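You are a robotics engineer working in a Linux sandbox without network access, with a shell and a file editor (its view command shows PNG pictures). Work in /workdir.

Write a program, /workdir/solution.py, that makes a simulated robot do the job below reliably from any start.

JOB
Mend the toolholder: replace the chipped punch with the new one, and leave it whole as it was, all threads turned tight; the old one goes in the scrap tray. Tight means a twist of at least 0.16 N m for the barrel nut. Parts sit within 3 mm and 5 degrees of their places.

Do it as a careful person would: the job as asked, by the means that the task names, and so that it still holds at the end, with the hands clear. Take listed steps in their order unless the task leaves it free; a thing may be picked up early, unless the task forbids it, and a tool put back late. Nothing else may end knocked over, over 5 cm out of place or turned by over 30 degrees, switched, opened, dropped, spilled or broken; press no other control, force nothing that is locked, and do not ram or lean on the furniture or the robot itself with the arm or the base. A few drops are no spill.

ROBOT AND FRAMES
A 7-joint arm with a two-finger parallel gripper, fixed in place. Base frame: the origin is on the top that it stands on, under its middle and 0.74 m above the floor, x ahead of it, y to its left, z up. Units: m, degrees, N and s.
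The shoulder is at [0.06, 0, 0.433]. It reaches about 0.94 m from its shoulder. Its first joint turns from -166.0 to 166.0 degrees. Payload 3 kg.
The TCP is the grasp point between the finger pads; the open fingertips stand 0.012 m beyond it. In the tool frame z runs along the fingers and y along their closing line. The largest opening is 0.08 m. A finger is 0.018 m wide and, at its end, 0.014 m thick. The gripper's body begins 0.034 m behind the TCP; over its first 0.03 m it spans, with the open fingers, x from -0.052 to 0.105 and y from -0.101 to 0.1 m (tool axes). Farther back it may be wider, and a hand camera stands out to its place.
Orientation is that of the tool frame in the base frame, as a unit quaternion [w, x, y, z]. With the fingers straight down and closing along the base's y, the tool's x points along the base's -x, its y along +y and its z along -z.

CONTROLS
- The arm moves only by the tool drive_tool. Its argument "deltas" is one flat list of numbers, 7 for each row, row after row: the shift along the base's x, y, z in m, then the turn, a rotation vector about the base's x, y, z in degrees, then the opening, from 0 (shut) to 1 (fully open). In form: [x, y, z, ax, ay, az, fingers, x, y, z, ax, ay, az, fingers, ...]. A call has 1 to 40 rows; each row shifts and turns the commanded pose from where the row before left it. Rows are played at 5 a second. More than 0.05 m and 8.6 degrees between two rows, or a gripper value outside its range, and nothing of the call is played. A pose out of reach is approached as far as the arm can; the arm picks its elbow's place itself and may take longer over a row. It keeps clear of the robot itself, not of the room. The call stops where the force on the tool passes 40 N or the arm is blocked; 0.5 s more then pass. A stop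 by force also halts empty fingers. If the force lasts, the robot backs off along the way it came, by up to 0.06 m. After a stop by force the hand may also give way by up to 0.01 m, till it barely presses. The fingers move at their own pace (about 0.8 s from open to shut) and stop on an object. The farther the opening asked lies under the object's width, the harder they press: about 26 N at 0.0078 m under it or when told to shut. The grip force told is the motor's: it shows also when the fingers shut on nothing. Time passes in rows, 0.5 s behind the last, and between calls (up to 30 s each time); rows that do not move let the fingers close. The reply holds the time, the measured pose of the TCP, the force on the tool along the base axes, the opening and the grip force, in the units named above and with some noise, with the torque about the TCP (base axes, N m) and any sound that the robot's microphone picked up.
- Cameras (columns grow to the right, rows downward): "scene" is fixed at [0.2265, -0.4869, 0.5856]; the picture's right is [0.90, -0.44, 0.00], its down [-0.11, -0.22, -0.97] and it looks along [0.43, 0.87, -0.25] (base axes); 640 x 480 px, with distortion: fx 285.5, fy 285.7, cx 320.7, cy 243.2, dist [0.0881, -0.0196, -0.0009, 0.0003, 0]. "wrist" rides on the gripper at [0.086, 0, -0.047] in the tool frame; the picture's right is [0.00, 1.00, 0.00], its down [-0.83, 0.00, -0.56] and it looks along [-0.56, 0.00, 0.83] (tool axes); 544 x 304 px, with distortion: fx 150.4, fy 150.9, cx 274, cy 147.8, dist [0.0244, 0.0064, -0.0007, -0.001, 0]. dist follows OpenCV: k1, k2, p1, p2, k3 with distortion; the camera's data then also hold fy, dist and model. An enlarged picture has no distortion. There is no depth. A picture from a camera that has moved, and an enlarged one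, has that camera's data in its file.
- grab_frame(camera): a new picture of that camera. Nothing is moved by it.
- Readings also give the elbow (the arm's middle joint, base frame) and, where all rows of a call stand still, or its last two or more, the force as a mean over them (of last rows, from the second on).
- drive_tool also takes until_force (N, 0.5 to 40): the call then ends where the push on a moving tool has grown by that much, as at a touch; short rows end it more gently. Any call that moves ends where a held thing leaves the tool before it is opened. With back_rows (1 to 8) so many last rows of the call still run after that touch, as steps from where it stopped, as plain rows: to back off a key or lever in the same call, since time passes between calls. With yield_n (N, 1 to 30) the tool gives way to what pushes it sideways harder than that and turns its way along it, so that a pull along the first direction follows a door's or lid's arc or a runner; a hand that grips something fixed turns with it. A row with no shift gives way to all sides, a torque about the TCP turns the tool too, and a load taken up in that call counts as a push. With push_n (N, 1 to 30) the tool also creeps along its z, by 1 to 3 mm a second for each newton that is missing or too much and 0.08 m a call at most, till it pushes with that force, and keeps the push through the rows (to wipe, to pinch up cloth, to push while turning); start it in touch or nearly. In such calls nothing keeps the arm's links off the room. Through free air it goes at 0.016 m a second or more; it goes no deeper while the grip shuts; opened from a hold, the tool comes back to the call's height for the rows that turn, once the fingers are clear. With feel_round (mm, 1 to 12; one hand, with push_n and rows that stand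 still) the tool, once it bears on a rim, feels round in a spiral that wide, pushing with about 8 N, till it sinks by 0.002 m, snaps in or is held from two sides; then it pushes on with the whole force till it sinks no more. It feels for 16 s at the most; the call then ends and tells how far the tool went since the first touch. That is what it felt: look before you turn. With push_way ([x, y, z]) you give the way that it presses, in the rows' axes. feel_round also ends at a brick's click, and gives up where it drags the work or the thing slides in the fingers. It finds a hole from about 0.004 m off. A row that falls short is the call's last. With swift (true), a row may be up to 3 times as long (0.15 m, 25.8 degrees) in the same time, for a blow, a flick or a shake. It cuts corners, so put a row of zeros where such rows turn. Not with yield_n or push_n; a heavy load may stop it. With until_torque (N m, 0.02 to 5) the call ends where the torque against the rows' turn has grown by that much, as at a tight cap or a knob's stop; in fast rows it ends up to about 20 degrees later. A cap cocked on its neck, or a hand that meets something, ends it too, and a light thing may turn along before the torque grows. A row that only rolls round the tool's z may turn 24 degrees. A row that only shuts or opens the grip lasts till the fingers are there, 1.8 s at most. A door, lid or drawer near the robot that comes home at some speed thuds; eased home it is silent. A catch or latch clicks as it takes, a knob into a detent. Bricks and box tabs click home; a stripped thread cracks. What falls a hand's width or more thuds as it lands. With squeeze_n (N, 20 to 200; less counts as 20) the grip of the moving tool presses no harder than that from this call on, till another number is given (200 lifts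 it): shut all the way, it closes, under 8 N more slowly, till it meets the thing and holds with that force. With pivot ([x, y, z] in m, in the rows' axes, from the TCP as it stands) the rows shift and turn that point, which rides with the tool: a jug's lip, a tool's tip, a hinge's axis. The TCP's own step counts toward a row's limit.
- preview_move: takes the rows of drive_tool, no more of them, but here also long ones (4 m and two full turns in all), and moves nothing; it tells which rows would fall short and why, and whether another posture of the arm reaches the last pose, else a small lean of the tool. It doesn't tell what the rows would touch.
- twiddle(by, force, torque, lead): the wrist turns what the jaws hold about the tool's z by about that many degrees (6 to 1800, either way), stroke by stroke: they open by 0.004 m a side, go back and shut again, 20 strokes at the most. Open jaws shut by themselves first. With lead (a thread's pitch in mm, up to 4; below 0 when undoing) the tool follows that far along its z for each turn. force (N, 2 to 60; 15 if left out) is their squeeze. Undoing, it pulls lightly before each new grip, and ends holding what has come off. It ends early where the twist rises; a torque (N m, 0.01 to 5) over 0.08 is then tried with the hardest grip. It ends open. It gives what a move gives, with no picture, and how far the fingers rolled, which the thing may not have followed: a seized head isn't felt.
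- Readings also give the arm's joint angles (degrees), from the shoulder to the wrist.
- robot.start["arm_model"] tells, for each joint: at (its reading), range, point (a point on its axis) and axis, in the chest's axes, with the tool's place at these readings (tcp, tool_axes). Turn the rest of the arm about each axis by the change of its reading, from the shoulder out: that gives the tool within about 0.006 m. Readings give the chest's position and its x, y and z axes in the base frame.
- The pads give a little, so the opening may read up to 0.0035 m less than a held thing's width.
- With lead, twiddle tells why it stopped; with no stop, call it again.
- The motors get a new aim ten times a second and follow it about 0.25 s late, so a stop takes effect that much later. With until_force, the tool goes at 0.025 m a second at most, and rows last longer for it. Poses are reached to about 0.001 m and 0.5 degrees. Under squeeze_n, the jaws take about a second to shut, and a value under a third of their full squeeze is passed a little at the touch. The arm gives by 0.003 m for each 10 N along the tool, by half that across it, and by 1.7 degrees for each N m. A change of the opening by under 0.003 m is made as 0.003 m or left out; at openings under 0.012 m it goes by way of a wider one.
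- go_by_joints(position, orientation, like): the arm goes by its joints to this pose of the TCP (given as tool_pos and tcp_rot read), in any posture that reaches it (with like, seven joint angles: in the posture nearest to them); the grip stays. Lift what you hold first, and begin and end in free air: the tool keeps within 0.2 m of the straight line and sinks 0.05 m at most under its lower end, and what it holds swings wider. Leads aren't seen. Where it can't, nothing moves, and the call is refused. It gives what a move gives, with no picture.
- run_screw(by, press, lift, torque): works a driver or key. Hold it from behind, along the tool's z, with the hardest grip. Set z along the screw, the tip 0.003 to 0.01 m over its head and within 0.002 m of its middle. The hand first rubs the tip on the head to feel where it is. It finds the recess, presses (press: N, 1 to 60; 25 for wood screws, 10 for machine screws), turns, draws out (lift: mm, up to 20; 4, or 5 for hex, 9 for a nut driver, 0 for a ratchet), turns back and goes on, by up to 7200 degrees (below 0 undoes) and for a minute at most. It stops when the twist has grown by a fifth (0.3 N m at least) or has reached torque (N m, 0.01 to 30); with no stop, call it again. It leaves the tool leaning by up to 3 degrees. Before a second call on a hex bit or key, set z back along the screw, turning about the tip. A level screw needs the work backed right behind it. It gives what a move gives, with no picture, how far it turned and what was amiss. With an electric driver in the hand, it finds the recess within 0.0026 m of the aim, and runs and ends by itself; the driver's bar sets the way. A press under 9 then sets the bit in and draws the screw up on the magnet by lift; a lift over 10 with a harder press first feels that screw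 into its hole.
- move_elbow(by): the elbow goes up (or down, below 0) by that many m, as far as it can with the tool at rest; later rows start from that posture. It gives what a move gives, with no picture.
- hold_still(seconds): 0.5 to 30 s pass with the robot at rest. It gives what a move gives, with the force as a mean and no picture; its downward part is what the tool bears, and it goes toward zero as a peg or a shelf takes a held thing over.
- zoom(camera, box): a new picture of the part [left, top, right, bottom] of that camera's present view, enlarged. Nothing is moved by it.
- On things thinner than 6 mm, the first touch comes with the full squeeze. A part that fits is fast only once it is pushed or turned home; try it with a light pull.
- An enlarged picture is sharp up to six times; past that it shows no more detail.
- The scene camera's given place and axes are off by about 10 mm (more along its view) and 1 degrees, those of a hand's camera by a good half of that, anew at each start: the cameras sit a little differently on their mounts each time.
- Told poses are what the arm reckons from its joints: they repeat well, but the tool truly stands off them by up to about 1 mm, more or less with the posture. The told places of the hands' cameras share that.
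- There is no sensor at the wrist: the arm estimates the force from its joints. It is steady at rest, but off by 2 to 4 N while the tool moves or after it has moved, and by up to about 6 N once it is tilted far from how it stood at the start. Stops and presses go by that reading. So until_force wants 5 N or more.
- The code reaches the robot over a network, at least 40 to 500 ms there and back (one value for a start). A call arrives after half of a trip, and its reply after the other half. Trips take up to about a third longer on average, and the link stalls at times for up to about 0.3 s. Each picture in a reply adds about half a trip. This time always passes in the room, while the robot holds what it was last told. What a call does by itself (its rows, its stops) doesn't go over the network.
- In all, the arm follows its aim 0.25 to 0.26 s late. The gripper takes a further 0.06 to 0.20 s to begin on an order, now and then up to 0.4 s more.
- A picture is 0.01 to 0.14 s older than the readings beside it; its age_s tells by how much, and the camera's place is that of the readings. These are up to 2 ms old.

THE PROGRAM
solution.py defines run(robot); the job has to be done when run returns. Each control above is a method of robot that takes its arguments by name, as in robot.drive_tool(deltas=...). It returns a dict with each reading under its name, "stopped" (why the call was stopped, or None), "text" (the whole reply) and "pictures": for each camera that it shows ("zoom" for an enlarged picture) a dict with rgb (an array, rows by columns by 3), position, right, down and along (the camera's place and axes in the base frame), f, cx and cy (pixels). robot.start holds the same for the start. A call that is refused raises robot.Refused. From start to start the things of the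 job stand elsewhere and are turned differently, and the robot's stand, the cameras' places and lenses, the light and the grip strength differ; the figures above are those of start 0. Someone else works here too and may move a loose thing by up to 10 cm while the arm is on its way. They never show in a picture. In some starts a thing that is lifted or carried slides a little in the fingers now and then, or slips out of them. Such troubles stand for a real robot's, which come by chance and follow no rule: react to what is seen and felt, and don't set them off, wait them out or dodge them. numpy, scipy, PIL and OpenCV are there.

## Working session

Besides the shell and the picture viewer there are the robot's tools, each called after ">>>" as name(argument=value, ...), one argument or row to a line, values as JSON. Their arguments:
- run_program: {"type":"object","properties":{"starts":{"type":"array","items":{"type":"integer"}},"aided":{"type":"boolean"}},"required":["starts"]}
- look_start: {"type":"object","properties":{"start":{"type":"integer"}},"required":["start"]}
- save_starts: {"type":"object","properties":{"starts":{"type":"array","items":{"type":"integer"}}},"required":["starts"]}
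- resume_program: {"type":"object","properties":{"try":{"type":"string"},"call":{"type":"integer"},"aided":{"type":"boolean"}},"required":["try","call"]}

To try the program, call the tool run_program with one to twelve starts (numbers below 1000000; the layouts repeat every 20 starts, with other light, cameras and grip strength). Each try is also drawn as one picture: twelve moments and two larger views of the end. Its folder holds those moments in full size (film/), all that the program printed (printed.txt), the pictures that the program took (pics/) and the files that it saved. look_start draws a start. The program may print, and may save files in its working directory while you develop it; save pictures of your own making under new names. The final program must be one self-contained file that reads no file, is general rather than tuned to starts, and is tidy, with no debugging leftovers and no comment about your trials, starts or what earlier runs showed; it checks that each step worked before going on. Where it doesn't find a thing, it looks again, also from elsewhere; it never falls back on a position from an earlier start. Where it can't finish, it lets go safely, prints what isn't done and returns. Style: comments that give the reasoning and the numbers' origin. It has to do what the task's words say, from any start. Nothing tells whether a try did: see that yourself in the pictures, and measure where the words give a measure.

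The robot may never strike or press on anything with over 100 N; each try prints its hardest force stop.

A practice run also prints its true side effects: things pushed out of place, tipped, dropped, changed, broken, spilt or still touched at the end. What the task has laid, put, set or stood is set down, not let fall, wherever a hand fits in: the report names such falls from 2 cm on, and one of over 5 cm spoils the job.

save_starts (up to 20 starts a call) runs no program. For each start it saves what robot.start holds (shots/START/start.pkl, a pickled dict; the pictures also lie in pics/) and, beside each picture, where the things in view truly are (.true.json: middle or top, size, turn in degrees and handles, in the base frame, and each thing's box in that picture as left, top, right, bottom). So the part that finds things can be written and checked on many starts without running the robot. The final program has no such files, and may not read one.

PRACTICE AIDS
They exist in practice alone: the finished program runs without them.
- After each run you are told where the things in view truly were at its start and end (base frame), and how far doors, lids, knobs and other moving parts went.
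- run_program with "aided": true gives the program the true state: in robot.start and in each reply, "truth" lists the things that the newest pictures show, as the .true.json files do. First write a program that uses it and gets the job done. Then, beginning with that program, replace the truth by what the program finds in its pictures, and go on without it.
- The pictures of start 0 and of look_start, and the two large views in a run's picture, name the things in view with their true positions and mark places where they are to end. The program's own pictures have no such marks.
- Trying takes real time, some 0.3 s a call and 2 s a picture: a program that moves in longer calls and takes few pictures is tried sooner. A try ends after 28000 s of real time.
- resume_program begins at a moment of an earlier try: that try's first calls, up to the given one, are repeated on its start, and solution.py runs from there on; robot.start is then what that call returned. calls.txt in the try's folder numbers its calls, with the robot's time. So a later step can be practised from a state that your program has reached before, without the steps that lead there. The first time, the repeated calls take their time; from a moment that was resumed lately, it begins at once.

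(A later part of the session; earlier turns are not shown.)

View /tmp/a.png

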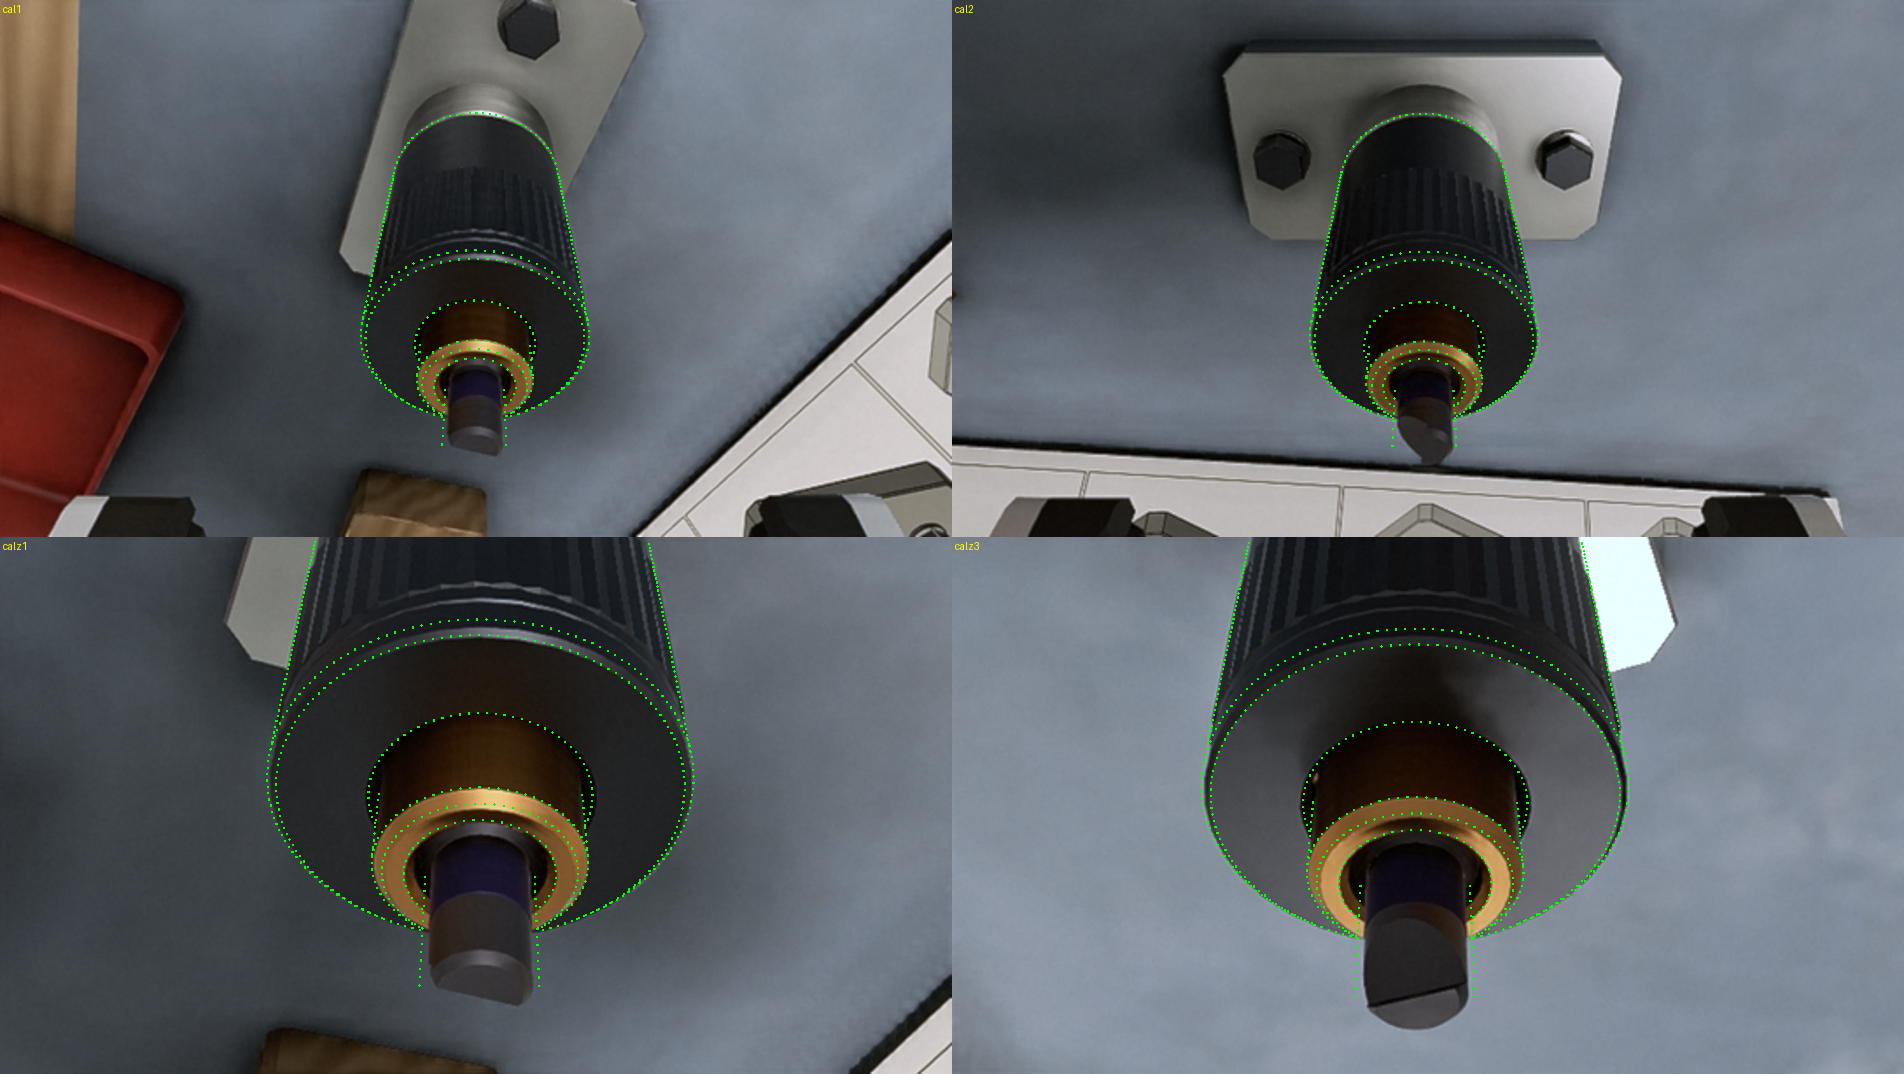

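```bash
cd /workdir && ls -la . dev runs && cat dev/a_core.py
```

```text
.:
total 64
drwxr-xr-x  7 agent agent  4096 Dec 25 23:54 .
drwxr-xr-x 22 root  root   4096 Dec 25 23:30 ..
drwxr-xr-x  2 agent agent  4096 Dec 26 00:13 dev
-rw-r--r--  1 agent agent   632 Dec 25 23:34 mont.py
drwxr-xr-x  2 agent agent  4096 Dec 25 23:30 pics
drwxr-xr-x 20 agent agent  4096 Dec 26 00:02 runs
drwxr-xr-x 22 agent agent  4096 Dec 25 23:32 shots
-rw-r--r--  1 agent agent 25361 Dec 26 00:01 solution.py
drwxr-xr-x  3 agent agent  4096 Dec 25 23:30 start0

dev:
total 80
drwxr-xr-x 2 agent agent  4096 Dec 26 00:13 .
drwxr-xr-x 7 agent agent  4096 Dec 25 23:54 ..
-rw-r--r-- 1 agent agent 14337 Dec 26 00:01 a_core.py
-rw-r--r-- 1 agent agent  6909 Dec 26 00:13 b2_fit.py
-rw-r--r-- 1 agent agent  6362 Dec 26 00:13 b_vision.py
-rw-r--r-- 1 agent agent   718 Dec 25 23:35 e1.py
-rw-r--r-- 1 agent agent   843 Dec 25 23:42 e2.py
-rw-r--r-- 1 agent agent  1850 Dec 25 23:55 e3.py
-rw-r--r-- 1 agent agent  4674 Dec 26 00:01 e4.py
-rw-r--r-- 1 agent agent  1193 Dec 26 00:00 e5.py
-rw-r--r-- 1 agent agent  1403 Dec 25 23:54 kin.py
-rw-r--r-- 1 agent agent  2562 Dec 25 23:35 lib0.py
-rw-r--r-- 1 agent agent  1930 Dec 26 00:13 off.py
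-rw-r--r-- 1 agent agent   844 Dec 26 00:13 rec.py

runs:
total 80
drwxr-xr-x 20 agent agent 4096 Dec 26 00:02 .
drwxr-xr-x  7 agent agent 4096 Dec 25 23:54 ..
drwxr-xr-x  3 agent agent 4096 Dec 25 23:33 002_start1
drwxr-xr-x  4 agent agent 4096 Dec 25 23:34 003_start1
drwxr-xr-x  4 agent agent 4096 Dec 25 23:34 003_start19
drwxr-xr-x  4 agent agent 4096 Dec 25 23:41 004_start19
drwxr-xr-x  4 agent agent 4096 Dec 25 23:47 005_start19
drwxr-xr-x  4 agent agent 4096 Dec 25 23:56 006_start0
drwxr-xr-x  4 agent agent 4096 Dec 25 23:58 007_start2
drwxr-xr-x  4 agent agent 4096 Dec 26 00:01 008_start0
drwxr-xr-x  4 agent agent 4096 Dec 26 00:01 008_start1
drwxr-xr-x  4 agent agent 4096 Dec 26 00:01 008_start10
drwxr-xr-x  4 agent agent 4096 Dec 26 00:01 008_start12
drwxr-xr-x  4 agent agent 4096 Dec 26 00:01 008_start13
drwxr-xr-x  4 agent agent 4096 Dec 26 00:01 008_start14
drwxr-xr-x  4 agent agent 4096 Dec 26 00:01 008_start2
drwxr-xr-x  4 agent agent 4096 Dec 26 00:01 008_start5
drwxr-xr-x  4 agent agent 4096 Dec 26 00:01 008_start7
drwxr-xr-x  4 agent agent 4096 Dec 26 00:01 008_start9
drwxr-xr-x  4 agent agent 4096 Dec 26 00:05 009_start2
import numpy as np
import cv2
from scipy import ndimage, optimize
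from scipy.spatial.transform import Rotation

MM = 0.001
UP = np.array([0.0, 0.0, 1.0])
FULL_GAP = 0.08


class Trouble(Exception):
    """A step did not work out and its retries are used up."""


def unit(v):
    return v / np.linalg.norm(v, axis=-1, keepdims=True)


def heading(degrees):
    return np.array([np.cos(np.radians(degrees)), np.sin(np.radians(degrees)), 0.0])


def bearing(v):
    return float(np.degrees(np.arctan2(v[1], v[0])))


def wrap(degrees):
    return (degrees + 180.0) % 360.0 - 180.0


def at_height(p, z):
    return np.array([p[0], p[1], z])


def attitude(yaw, tilt=0.0):
    """Tool axes. The hand camera looks towards `yaw`; a positive tilt, about the
    closing line, raises the camera's side and points the fingers to yaw + 180."""
    ahead, s, c = heading(yaw), np.sin(np.radians(tilt)), np.cos(np.radians(tilt))
    return np.column_stack([-c * ahead + s * UP, heading(yaw + 90), -s * ahead - c * UP])


# ---------------------------------------------------------------- kinematics and room

class Kinematics:
    """The arm as robot.start["arm_model"] describes it."""

    def __init__(self, start):
        model, chest = start["arm_model"], np.array(start["chest position"])
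        self.at = np.array(model["at"])
        self.low, self.high = np.array(model["range"]).T
        self.points = np.array(model["point"]) + chest
        self.axes = unit(np.array(model["axis"]))
        self.tcp = np.array(model["tcp"]) + chest
        self.tool = np.array(model["tool_axes"]).T
        self.shoulder = self.points[1]

    def forward(self, q):
        turns = Rotation.from_rotvec(self.axes * np.radians(q - self.at)[:, None]).as_matrix()
        R, t, points, axes = np.eye(3), np.zeros(3), [], []
        for turn, point, axis in zip(turns, self.points, self.axes):
            points.append(R @ point + t)
            axes.append(R @ axis)
            t, R = t + R @ (point - turn @ point), R @ turn
        return R @ self.tcp + t, R @ self.tool, np.array(points), np.array(axes)

    def solve(self, p, R, q, rounds=25):
        """Joint angles near q for a pose, and how many degrees they keep from the
        limits (negative if the pose is out of reach)."""
        middle, half = (self.high + self.low) / 2, (self.high - self.low) / 2
        for k in range(rounds):
            p1, R1, points, axes = self.forward(q)
            miss = np.r_[p - p1, 0.3 * Rotation.from_matrix(R @ R1.T).as_rotvec()]
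            if k and np.linalg.norm(miss) < 0.5 * MM:
                return q, float(np.min(half - np.abs(q - middle)))
            J = np.r_[np.cross(axes, p1 - points).T, 0.3 * axes.T]
            inverse = J.T @ np.linalg.inv(J @ J.T + 1e-4 * np.eye(6))
            away = -((q - middle) / half) ** 7 * (k < rounds - 6)
            step = inverse @ miss + (np.eye(7) - inverse @ J) @ away
            q = np.clip(q + np.degrees(step * min(1.0, 0.4 / np.abs(step).max())), self.low, self.high)
        return q, -1.0

    def azimuth(self, p):
        return bearing(p - self.shoulder)

    def posture(self, p, yaw, tilt):
        """The usual elbow-up posture for a pose, reached from the hand pointing down."""
        az = self.azimuth(p)
        q = np.array([az, 40.0, 0.0, 110.0, 0.0, 35.0, 0.0])
        for share in (0.0, 0.35, 0.7, 1.0):
            q, margin = self.solve(p, attitude(az + share * (yaw - az), share * tilt), q)
        return q, margin


def hand_boxes(gap):
    """The hand as boxes (middle, half size) in tool axes: the stated measures, with the
    body split into palm, side box and camera as the scene camera shows them."""
    g = gap / 2
    spans = [(-0.009, 0.009, g, g + 0.014, -0.006, 0.012), (-0.009, 0.009, -g - 0.014, -g, -0.006, 0.012),
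             (-0.011, 0.011, g + 0.008, g + 0.027, -0.034, -0.006), (-0.011, 0.011, -g - 0.027, -g - 0.008, -0.034, -0.006),
             (-0.020, 0.020, -0.102, 0.102, -0.055, -0.034), (-0.030, 0.030, -0.104, 0.104, -0.145, -0.055),
             (-0.056, -0.028, -0.025, 0.025, -0.090, -0.046), (0.070, 0.096, -0.016, 0.016, -0.072, -0.034),
             (0.090, 0.106, -0.016, 0.016, -0.072, -0.044), (0.025, 0.080, -0.008, 0.008, -0.105, -0.060),
             (-0.048, 0.048, -0.048, 0.048, -0.310, -0.105)]
    spans = np.array(spans).reshape(-1, 3, 2)
    return spans.mean(2), (spans[:, :, 1] - spans[:, :, 0]) / 2


CORNERS = np.array([[x, y, z] for x in (-1, 1) for y in (-1, 1) for z in (-1, 1)], float)


def box_points(middle, yaw, length, width, heights):
    """Points on a level rectangle's outline, 8 mm apart, at these heights."""
    u, v = heading(yaw), heading(yaw + 90)
    ring = [a * u + b * v for a in np.linspace(-length / 2, length / 2, int(length / 0.008) + 2) for b in (-width / 2, width / 2)]
    ring += [a * u + b * v for b in np.linspace(-width / 2, width / 2, int(width / 0.008) + 2) for a in (-length / 2, length / 2)]
    return np.array([at_height(middle + r, z) for r in ring for z in heights])


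def rod_points(foot, axis, radius, length):
    side = unit(np.cross(axis, [0.6, 0.8, 0.01]))
    other = np.cross(axis, side)
    return np.array([foot + h * axis + radius * (np.cos(a) * side + np.sin(a) * other)
                     for h in np.linspace(0, length, int(length / 0.01) + 2) for a in np.arange(12) * np.pi / 6])


class Room:
    """What stands on the bench, each thing as points on its surface."""

    def __init__(self, kinematics):
        self.kinematics = kinematics
        self.things = {}

    def points(self, skip=()):
        return np.vstack([np.full((1, 3), 9.0)] + [v for k, v in self.things.items() if k not in skip])

    def clearance(self, p, R, gap, skip=(), q=None):
        """Least distance from the hand (with q also the forearm) to the things and the bench."""
        middles, halves = hand_boxes(gap)
        points = self.points(skip)
        local = (points[np.linalg.norm(points - p, axis=1) < 0.4] - p) @ R
        least = 0.1
        if len(local):
            outside = np.abs(local[:, None] - middles) - halves
            least = min(least, np.min(np.linalg.norm(np.maximum(outside, 0), axis=2) + np.minimum(outside.max(2), 0)))
        # The bench's height is known better than the things' places: 8 mm less will do.
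        least = min(least, np.min(((middles[:, None] + halves[:, None] * CORNERS) @ R[2])[2:]) + p[2] + 0.008)
        if q is not None:
            joints = self.kinematics.forward(q)[2]
            for share in np.linspace(0, 1, 5):
                link = joints[3] + share * (joints[4] - joints[3])
                least = min(least, np.linalg.norm(points - link, axis=1).min() - 0.08, link[2] - 0.08)
        return float(least)


# ---------------------------------------------------------------- moving

class Hand:
    """Moves the tool. Rows add to the commanded pose, so that pose is kept track of here:
    aiming from it leaves only the arm's own half millimetre of scatter."""

    def __init__(self, robot):
        self.robot = robot
        self.kinematics = Kinematics(robot.start)
        self.room = Room(self.kinematics)
        self.read(robot.start)
        self.aim, self.aim_R = self.p.copy(), self.R.copy()
        self.opening = min(self.gap, FULL_GAP)
        az = self.kinematics.azimuth(self.p)
        self.yaw = az - self.q[6] + wrap(bearing(self.R[:, 1]) - 90 - az + self.q[6])
        self.tilt = float(np.degrees(np.arctan2(self.R[2, 0], -self.R[2, 2])))

    def read(self, reply):
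        w, x, y, z = reply["tcp_rot"]
        self.reply = reply
        self.p, self.R = np.array(reply["tool_pos"]), Rotation.from_quat([x, y, z, w]).as_matrix()
        self.gap, self.q = reply["finger_gap"], np.array(reply["joint angles"])
        self.force, self.moment = np.array(reply["wrist_force"]), np.array(reply["moment"])
        self.stopped = reply["stopped"]

    def play(self, poses, **options):
        """Runs through poses (place, yaw, tilt, opening), one a row. False if it was stopped."""
        for first in range(0, len(poses), 40):
            batch = poses[first:first + 40]
            rows, p, R = [], self.aim, self.aim_R
            for p1, yaw, tilt, opening in batch:
                R1 = attitude(yaw, tilt)
                rows += [*(p1 - p), *Rotation.from_matrix(R1 @ R.T).as_rotvec(degrees=True), opening / FULL_GAP]
                p, R = p1, R1
            self.read(self.robot.drive_tool(deltas=[float(v) for v in rows], **options))
            self.opening = batch[-1][3]
            if self.stopped:
                self.catch_up([(self.aim, self.yaw, self.tilt, 0)] + batch)
                return False
            self.aim, self.aim_R, self.yaw, self.tilt = p, R, batch[-1][1], batch[-1][2]
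        return True

    def catch_up(self, poses):
        """After a stop the commanded pose lies on the rows' line, as far as the tool got."""
        table = np.array([[*p, yaw, tilt] for p, yaw, tilt, _ in poses])
        fine = np.arange(0, len(table) - 1 + 1e-9, 0.02)
        table = np.column_stack([np.interp(fine, np.arange(len(table)), column) for column in table.T])
        yaw, tilt = bearing(self.R[:, 1]) - 90, np.degrees(np.arctan2(self.R[2, 0], -self.R[2, 2]))
        miss = np.column_stack([table[:, :3] - self.p, wrap(table[:, 3] - yaw) * MM, (table[:, 4] - tilt) * MM])
        k = int(np.argmin(np.linalg.norm(miss, axis=1)))
        self.aim, self.yaw, self.tilt = table[k, :3], table[k, 3], table[k, 4]
        self.aim_R = attitude(self.yaw, self.tilt)
        if np.linalg.norm(miss[k]) > 3 * MM:
            self.aim, self.aim_R = self.p.copy(), self.R.copy()

    def leg(self, start, end, step=0.035, opening=None):
        """Rows for a straight leg between (place, yaw, tilt) poses, easing in and out."""
        a, b = np.r_[start[0], start[1:]], np.r_[end[0], end[1:]]
        need = max(np.linalg.norm((b - a)[:3]) / step, np.hypot(*(b - a)[3:]) / 8.0)
        speeds = np.ones(int(np.ceil(need))) if need <= 2 else np.r_[0.35, 0.7, np.ones(int(np.ceil(need - 2))), 0.7, 0.35]
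        shares = np.cumsum(speeds) / speeds.sum() if len(speeds) else [1.0]
        opening = self.opening if opening is None else opening
        return [(v[:3], v[3], v[4], opening) for v in (a + s * (b - a) for s in shares)]

    def pose(self):
        return self.aim, self.yaw, self.tilt

    def move(self, p=None, yaw=None, tilt=None, opening=None, step=0.035, **options):
        end = (self.aim if p is None else p, self.yaw if yaw is None else yaw, self.tilt if tilt is None else tilt)
        return self.play(self.leg(self.pose(), end, step, opening), **options)

    def fingers(self, opening, **options):
        return self.play([(*self.pose(), opening)], **options)

    def route_margin(self, stops, gap):
        """Least clearance along a route, or -1 where the joints would not follow it."""
        q, least = self.q, 0.1
        for start, end in zip(stops, stops[1:]):
            for p, yaw, tilt, _ in self.leg(start, end)[::2] + [(*end, 0)]:
                R = attitude(yaw, tilt)
                q, margin = self.kinematics.solve(p, R, q)
                if margin < 2:
                    return -1.0
                least = min(least, self.room.clearance(p, R, gap, q=q))
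        return least

    def travel(self, p, yaw, tilt, height, opening=None):
        """Straight up to the height, across while turning, and straight down to the pose.
        Where that comes too near something, the turn is made higher or nearer the robot."""
        height = max(height, p[2])
        start, end = (at_height(self.aim, max(height, self.aim[2])), self.yaw, self.tilt), (at_height(p, height), yaw, tilt)
        gap = self.gap if opening is None else opening
        middle = (start[0] + end[0]) / 2
        vias = [middle, start[0], end[0], at_height(middle, 0.30), at_height(middle, 0.38)]
        vias.insert(3, middle - 0.1 * heading(self.kinematics.azimuth(middle)) + 0.05 * UP)
        routes = [[start, end]] + [[start, (v, *start[1:]), (v, *end[1:]), end] for v in vias]
        best, chosen = -2.0, None
        for route in routes:
            margin = self.route_margin(route, gap)
            if margin > best + 0.003:
                best, chosen = margin, route
            if margin > 0.02:
                break
        if best < 0.003:
            raise Trouble("no free way for the hand")
        stops = [self.pose()] + chosen + [(p, yaw, tilt)]
        rows = []
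        for k, (a, b) in enumerate(zip(stops, stops[1:])):
            if np.linalg.norm(a[0] - b[0]) > 1e-5 or a[1:] != b[1:] or k == len(stops) - 2:
                rows += self.leg(a, b, opening=opening if k else None)
        if not self.play(rows):
            raise Trouble("the arm was stopped on its way: " + str(self.stopped))

    def best_attitude(self, places, tilts, gap, skip=(), liked=None, yaws=None):
        """The (yaw, tilt) that leaves most room at all these places of the TCP (a list, or a
        function of yaw and tilt), is well within the joints' reach and near the liked yaw.
        Returns (clearance, yaw, tilt), or None."""
        options = []
        for rank, tilt in enumerate(tilts):
            for turn in (np.arange(0, 360, 10) if yaws is None else yaws):
                spots = places(turn, tilt) if callable(places) else places
                room = min(self.room.clearance(p, attitude(turn, tilt), gap, skip) for p in spots)
                # The last joint's range is centred 45 degrees from the arm's azimuth.
                az = self.kinematics.azimuth(spots[0])
                yaw = az + 45 + wrap(turn - az - 45)
                for yaw in (yaw, yaw - 360):
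                    if yaw > az - 160 and room > 0.002:
                        off = abs(yaw - (az + 45 if liked is None else liked))
                        options.append((min(room, 0.025) - 4e-5 * off - 0.004 * rank, room, yaw, tilt, spots))
        for _, room, yaw, tilt, spots in sorted(options, key=lambda o: -o[0]):
            for p in spots:
                q, margin = self.kinematics.posture(p, yaw, tilt)
                if margin < 12 or self.room.clearance(p, attitude(yaw, tilt), gap, skip, q) < min(room, 0.015) - 1e-6:
                    break
            else:
                return room, float(yaw), tilt
        return None
```

```bash
cd /workdir && cat dev/b_vision.py dev/b2_fit.py dev/rec.py dev/off.py
```

```text
# ---------------------------------------------------------------- seeing

FAINT = 0.12  # slope of View.ink per pixel that grain alone seldom reaches


class View:
    """One picture of the hand camera, colour balanced, with the pose it was taken from."""

    def __init__(self, picture, eye, tool):
        self.eye, (self.tool_p, self.tool_R, self.gap) = eye, tool
        self.told_p = np.array(picture["position"])
        self.told_R = Rotation.from_matrix(np.column_stack([picture[k] for k in ("right", "down", "along")])).as_matrix()
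        self.focal = np.array([picture["f"], picture.get("fy", picture["f"])])
        self.centre = np.array([picture["cx"], picture["cy"]])
        self.dist = picture.get("dist")
        self.rgb = picture["rgb"].astype(np.float32) / eye.cast
        self.size = np.array(self.rgb.shape[1::-1])
        logs = np.log(cv2.GaussianBlur(self.rgb, (0, 0), 0.9) + 4)
        # Brightness and two ratios of colours; shade changes only the first.
        self.tone = np.dstack([logs[..., 1], logs[..., 0] - logs[..., 1], logs[..., 2] - logs[..., 1]])
        # Square roots of the colours have about the same grain in light and dark parts.
        self.ink = cv2.GaussianBlur(np.sqrt(self.rgb + 4), (0, 0), 0.9)
        self.fields = {}

    def directions(self, blur):
        """Direction of the edges as (cos, sin) of twice the angle, fading where they are faint."""
        if blur not in self.fields:
            if blur:
                self.fields[blur] = cv2.GaussianBlur(self.directions(0), (0, 0), blur)
            else:
                gy, gx = np.gradient(self.ink, axis=(0, 1))
                xx, yy, xy = (gx * gx).sum(2), (gy * gy).sum(2), (gx * gy).sum(2)
                self.fields[blur] = np.dstack([xx - yy, 2 * xy]) / (xx + yy + (2 * FAINT) ** 2)[..., None]
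        return self.fields[blur]

    def camera(self, mount=None):
        mount = self.eye.mount if mount is None else mount
        return self.told_p + self.told_R @ mount[:3], self.told_R @ Rotation.from_rotvec(mount[3:]).as_matrix()

    def project(self, points, mount=None):
        c, C = self.camera(mount)
        d = (points - c) @ C
        xy = np.clip(d[..., :2] / np.maximum(d[..., 2:], 1e-3), -4, 4)
        if self.dist is not None:
            k1, k2, p1, p2, _ = self.dist
            x, y, r2 = xy[..., 0], xy[..., 1], np.sum(xy * xy, -1)
            grow = 1 + k1 * r2 + k2 * r2 * r2
            xy = np.stack([x * grow + 2 * p1 * x * y + p2 * (r2 + 2 * x * x), y * grow + p1 * (r2 + 2 * y * y) + 2 * p2 * x * y], -1)
        return self.centre + self.focal * xy

    def sees(self, points, margin=2):
        """Which points lie in the picture and not behind a finger."""
        uv = self.project(points)
        seen = np.all((uv > margin) & (uv < self.size - 1 - margin), -1)
        eye = (self.camera()[0] - self.tool_p) @ self.tool_R
        rays = (points - self.tool_p) @ self.tool_R - eye
        rays = np.where(np.abs(rays) < 1e-9, 1e-9, rays)
        for middle, half in list(zip(*hand_boxes(self.gap)))[:5]:
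            a, b = ((middle + s * (half + self.eye.doubt) - eye) / rays for s in (-1, 1))
            enter, leave = np.minimum(a, b).max(-1), np.maximum(a, b).min(-1)
            seen &= ~((enter < leave) & (enter < 1) & (leave > 0))
        return seen

    def sample(self, image, uv):
        flat = uv.reshape(-1, 2).astype(np.float32)
        padded = np.resize(flat, (-(-len(flat) // 1000), 1000, 2))
        values = cv2.remap(image, padded, None, cv2.INTER_LINEAR, borderMode=cv2.BORDER_REPLICATE)
        return values.reshape(-1, *image.shape[2:])[:len(flat)].reshape(*uv.shape[:-1], *image.shape[2:])

    def tones(self, points):
        """Tone at these points, NaN where they are not seen."""
        return np.where(self.sees(points)[..., None], self.sample(self.tone, self.project(points)), np.nan)


class Eye:
    """The hand camera: takes pictures and knows its colour cast and its error of mounting."""

    def __init__(self, robot, hand):
        self.robot, self.hand = robot, hand
        self.mount = np.zeros(6)
        self.doubt = 0.008
        # The first picture's lowest quarter shows walls, floor and fingers, all grey.
        picture = robot.start["pictures"]["wrist"]
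        low = cv2.blur(picture["rgb"].astype(np.float32), (3, 3))[picture["rgb"].shape[0] * 3 // 4:].reshape(-1, 3)
        low = low[(low.max(1) < 245) & (low.min(1) > 40)]
        self.cast = np.median(low / low[:, 1:2], axis=0).astype(np.float32)
        self.first = View(picture, self, self.tool())

    def tool(self):
        return self.hand.p, self.hand.R, self.hand.gap

    def look(self, box=None):
        if box is None:
            return View(self.robot.grab_frame(camera="wrist")["pictures"]["wrist"], self, self.tool())
        return View(self.robot.zoom(camera="wrist", box=[int(v) for v in box])["pictures"]["zoom"], self, self.tool())

    def look_at(self, points, border=0.006):
        """An enlarged picture that just holds these points."""
        first = self.first
        as_at_first = first.tool_p + ((np.array(points) - self.hand.p) @ self.hand.R) @ first.tool_R.T
        uv = first.project((as_at_first[:, None] + border * CORNERS).reshape(-1, 3))
        middle = (uv.max(0) + uv.min(0)) / 2
        half = first.size / 2 * np.clip(np.max(np.ptp(uv, axis=0) / first.size), 1 / 6, 0.98)
        middle = np.clip(middle, half, first.size - 1 - half)
        return self.look(np.r_[middle - half, middle + half])


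def is_mat(tone):
    return (tone[..., 2] - tone[..., 1] > 0.09) & (tone[..., 2] > 0.035) & (tone[..., 0] > np.log(45))


def is_red(tone):
    return (tone[..., 1] > 0.55) & (tone[..., 2] > -0.45)


def ground_grid(middle, half, cell, z=0.0):
    steps = np.arange(-half, half + cell / 2, cell)
    x, y = np.meshgrid(middle[0] + steps, middle[1] + steps, indexing="ij")
    return np.dstack([x, y, np.full_like(x, z)])


def share_of_views(views, points, test):
    """For each point: the share of the views that see it in which it passes the test."""
    tones = np.array([v.tones(points) for v in views])
    return test(tones).sum(0) / np.maximum(np.isfinite(tones[..., 0]).sum(0), 1)


def largest_patch(mask):
    labels, count = ndimage.label(mask)
    return labels == 1 + np.argmax(np.bincount(labels.ravel())[1:]) if count else mask


class Shape:
    """A thing's edges, in mm: a turned profile of (radius, height) from the foot up, further
    rims such as bores, and level outlines given as (corners, height)."""

    def __init__(self, profile=(), rims=(), outlines=(), hidden=()):
        profile = np.array(profile, float).reshape(-1, 2) * MM
        self.rims = [tuple(v) for k, v in enumerate(profile) if k not in hidden] + [(r * MM, z * MM) for r, z in rims]
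        self.drums = [(min(a[0], b[0]), a[1], b[1]) for a, b in zip(profile, profile[1:]) if b[1] > a[1]]
        self.sides = [(a[0], a[1], b[1]) for a, b in zip(profile, profile[1:]) if b[1] > a[1] + MM and a[0] == b[0]]
        self.lines = [(np.r_[a, z] * MM, np.r_[b, z] * MM) for corners, z in outlines for a, b in zip(corners, np.roll(corners, 1, 0))]
        self.radius, self.height = profile.max(0) if len(profile) else (0.0, 0.0)

    def edges(self, eye, spacing):
        """Points and tangents of the edges that an eye at this place (own axes) can see."""
        points, tangents = [], []
        for r, z in self.rims:
            a = np.linspace(0, 2 * np.pi, max(16, int(2 * np.pi * r / spacing)), endpoint=False)
            points.append(np.column_stack([r * np.cos(a), r * np.sin(a), np.full_like(a, z)]))
            tangents.append(np.column_stack([-np.sin(a), np.cos(a), 0 * a]))
        lines = list(self.lines)
        for r, z0, z1 in self.sides:
            if np.hypot(*eye[:2]) > r:
                for sign in (-1, 1):
                    touch = r * heading(bearing(eye) + sign * np.degrees(np.arccos(r / np.hypot(*eye[:2]))))
                    lines.append((touch + z0 * UP, touch + z1 * UP))
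        for a, b in lines:
            count = max(1, int(np.linalg.norm(b - a) / spacing))
            points.append(a + (np.arange(count)[:, None] + 0.5) / count * (b - a))
            tangents.append(np.tile(unit(b - a), (count, 1)))
        points, tangents = np.vstack(points), np.vstack(tangents)
        rays = eye - points
        rays[np.abs(rays[:, 2]) < 1e-6, 2] = 1e-6
        nearest = -np.sum(points[:, :2] * rays[:, :2], 1) / np.sum(rays[:, :2] ** 2, 1)
        free = np.ones(len(points), bool)
        for r, z0, z1 in self.drums:
            a, b = ((z - points[:, 2]) / rays[:, 2] for z in (z0, z1))
            enter, leave = np.maximum(np.minimum(a, b), 0), np.maximum(a, b)
            closest = points[:, :2] + np.clip(nearest, enter, leave)[:, None] * rays[:, :2]
            free &= (leave - enter < 1e-4) | (np.linalg.norm(closest, axis=1) > r - 0.05 * MM)
        return points[free], tangents[free]


def frame(axis=UP, yaw=0.0):
    """Axes of a thing whose own z lies along `axis`."""
    side = np.cross(axis, heading(yaw))
    side = unit(side) if np.linalg.norm(side) > 0.1 else heading(yaw + 90)
    return np.column_stack([np.cross(side, axis), side, axis])


def visible_edges(view, shape, origin, axes, pixels=4.0, mount=None, screen=None):
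    """Edge points (own axes) about so many pixels apart, and their normals in the picture."""
    eye = (view.camera(mount)[0] - origin) @ axes
    spacing = pixels * np.linalg.norm(eye - shape.height / 2 * UP) / view.focal[0]
    local, tangents = shape.edges(eye, spacing)
    points = origin + local @ axes.T
    along = view.project(points + 1e-4 * tangents @ axes.T, mount) - view.project(points, mount)
    keep = view.sees(points) & (np.linalg.norm(along, axis=1) > 1e-6)
    if screen is not None:
        keep &= ~screen(view, points)
    return local[keep], unit(along[keep])[:, ::-1] * [1, -1]


def edge_match(view, shape, origins, axes, blur=0.0, pixels=5.0, screen=None):
    """For neighbouring origins: how well the picture's edges run along the shape's, from 0
    for chance to 1. Direction counts, not contrast, so light and background matter little."""
    origins = np.atleast_2d(origins)
    local, normals = visible_edges(view, shape, origins.mean(0), axes, pixels, screen=screen)
    if len(local) < 12:
        return np.zeros(len(origins))
    doubled = np.column_stack([normals[:, 0] ** 2 - normals[:, 1] ** 2, 2 * normals[:, 0] * normals[:, 1]])
    found = view.sample(view.directions(blur), view.project(origins[:, None] + local @ axes.T))
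    return np.einsum("onk,nk->o", found, doubled) / len(local)


def fit_edges(sights, guess, leeway, reaches=(5, 3, 2), screen=None):
    """Least squares fit of shapes to pictures. A sight is (view, shape, place), where place
    gives origin, axes and camera mount for the parameters; leeway is their prior spread.
    Returns the parameters and the share of edge points that lie within a pixel of an edge."""
    guess, leeway = np.array(guess, float), np.array(leeway, float)
    x = np.zeros(len(guess))
    for reach in reaches:
        steps = np.arange(-reach - 1.5, reach + 1.6, 0.5)
        pairs, total = [], 0
        for view, shape, place in sights:
            origin, axes, mount = place(guess + x * leeway)
            local, normals = visible_edges(view, shape, origin, axes, 3.0, mount, screen)
            if len(local) < 4:
                continue
            uv = view.project(origin + local @ axes.T, mount)
            profile = view.sample(view.ink, uv[:, None] + steps[:, None] * normals[:, None])
            slope = np.linalg.norm(profile[:, 2:] - profile[:, :-2], axis=2)
            left, mid, right = slope[:, :-2], slope[:, 1:-1], slope[:, 2:]
            worth = np.sqrt(mid) * np.exp(-(steps[2:-2] / reach) ** 2) * ((mid >= left) & (mid > right) & (mid > FAINT))
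            k, rows = worth.argmax(1), np.arange(len(uv))
            left, mid, right, found = left[rows, k], mid[rows, k], right[rows, k], worth[rows, k] > 0
            shift = steps[2:-2][k] + 0.25 * (left - right) / np.minimum(left - 2 * mid + right, -1e-6)
            goal = np.sum(uv * normals, 1) + shift
            pairs.append((view, place, local[found], normals[found], goal[found], (mid / (mid + 2 * FAINT))[found]))
            total += len(local)
        if sum(len(p[2]) for p in pairs) < 12:
            return guess, 0.0

        def misses(x):
            out = []
            for view, place, local, normals, goal, _ in pairs:
                origin, axes, mount = place(guess + x * leeway)
                out.append(np.sum(view.project(origin + local @ axes.T, mount) * normals, 1) - goal)
            return np.concatenate(out)

        # Neighbouring edge points err alike, so each counts only a tenth against the prior.
        trust = 0.1 * np.concatenate([p[5] for p in pairs])
        for _ in range(4):
            miss = misses(x)
            J = np.column_stack([(misses(x + 1e-3 * e) - miss) / 1e-3 for e in np.eye(len(x))])
            weighted = J.T * (trust / (1 + (miss / (0.35 * reach)) ** 2))
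            x = x - np.linalg.solve(weighted @ J + np.eye(len(x)), weighted @ miss + x)
    return guess + x * leeway, float(np.sum(np.abs(misses(x)) < 1.0) / total)


# ---- dev recording
import pickle, sys
np.set_printoptions(precision=4, suppress=True, linewidth=200)
SHOTS=[]; TRUTH={}; LOGF=open('log.txt','w')
def log(*a): print(*a,file=LOGF,flush=True)
class Spy:
    def __init__(s,r): s._r=r; s.start=r.start; s.Refused=r.Refused; s.upd(r.start)
    def upd(s,r):
        for t in r.get('truth') or []: TRUTH[t['name']]=t
    def __getattr__(s,n):
        f=getattr(s._r,n)
        def g(**k):
            r=f(**k); s.upd(r); return r
        return g
def raw(v):
    d={k:x for k,x in v.__dict__.items() if k not in('eye','tone','ink','fields')}; d['rgb']=np.round(d['rgb']*v.eye.cast).astype(np.uint8); d['cast']=v.eye.cast; d['mount']=v.eye.mount.copy(); return d
def keep(tag,v): SHOTS.append(dict(raw(v),tag=tag,truth=dict(TRUTH))); return v
def dump(): pickle.dump(SHOTS,open('shots.pkl','wb'))
import pickle, glob, sys, time
from PIL import Image, ImageDraw
exec(open('/workdir/dev/a_core.py').read()); exec(open('/workdir/dev/b_vision.py').read()); exec(open('/workdir/dev/b2_fit.py').read())
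np.set_printoptions(precision=4, suppress=True, linewidth=200)
class FakeEye:
    def __init__(s,cast): s.cast=cast; s.mount=np.zeros(6); s.doubt=0.008
def mkview(d,eye):
    pic=dict(position=d['told_p'],right=d['told_R'][:,0],down=d['told_R'][:,1],along=d['told_R'][:,2],f=d['focal'][0],fy=d['focal'][1],cx=d['centre'][0],cy=d['centre'][1],dist=d['dist'],rgb=d['rgb'])
    v=View(pic,eye,(d['tool_p'],d['tool_R'],d['gap'])); v.tag=d.get('tag'); v.truth=d.get('truth'); v.saved_mount=d.get('mount'); return v
def load(run):
    S=pickle.load(open(f'/workdir/runs/{run}/shots.pkl','rb')); eye=FakeEye(S[0]['cast'])
    return eye,[mkview(d,eye) for d in S]
def img(v,scale=1):
    im=Image.fromarray(v.rgb.clip(0,255).astype(np.uint8)); im=im.resize((int(im.width*scale),int(im.height*scale)),Image.BICUBIC)
    ImageDraw.Draw(im).text((3,3),str(v.tag),fill=(255,255,0)); return im
def dots(im,uv,scale=1,col=(0,255,0),r=0):
    d=ImageDraw.Draw(im)
    for u,w in (np.reshape(uv,(-1,2))+0.5)*scale-0.5: d.ellipse([u-r,w-r,u+r,w+r],fill=col) if r else d.point((round(u),round(w)),fill=col)
def sheet(ims,cols,out='/tmp/a.png'):
    w=max(i.width for i in ims); h=max(i.height for i in ims); W=Image.new('RGB',(w*cols,h*(-(-len(ims)//cols))))
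    for k,i in enumerate(ims): W.paste(i,(k%cols*w,k//cols*h))
    W.save(out)
def overlay(v,shape,origin,axes=None,scale=2,im=None,col=(0,255,0),px=4,screen=None):
    axes=np.eye(3) if axes is None else axes
    im=im or img(v,scale); l,n=visible_edges(v,shape,origin,axes,px,screen=screen); dots(im,v.project(origin+l@axes.T),scale,col,0.6 if scale>1.5 else 0); return im
def plate(l,w,c): 
    a,b=l/2,w/2; return [(a,b-c),(a-c,b),(c-a,b),(-a,b-c),(-a,c-b),(c-a,-b),(a-c,-b),(a,c-b)]
```

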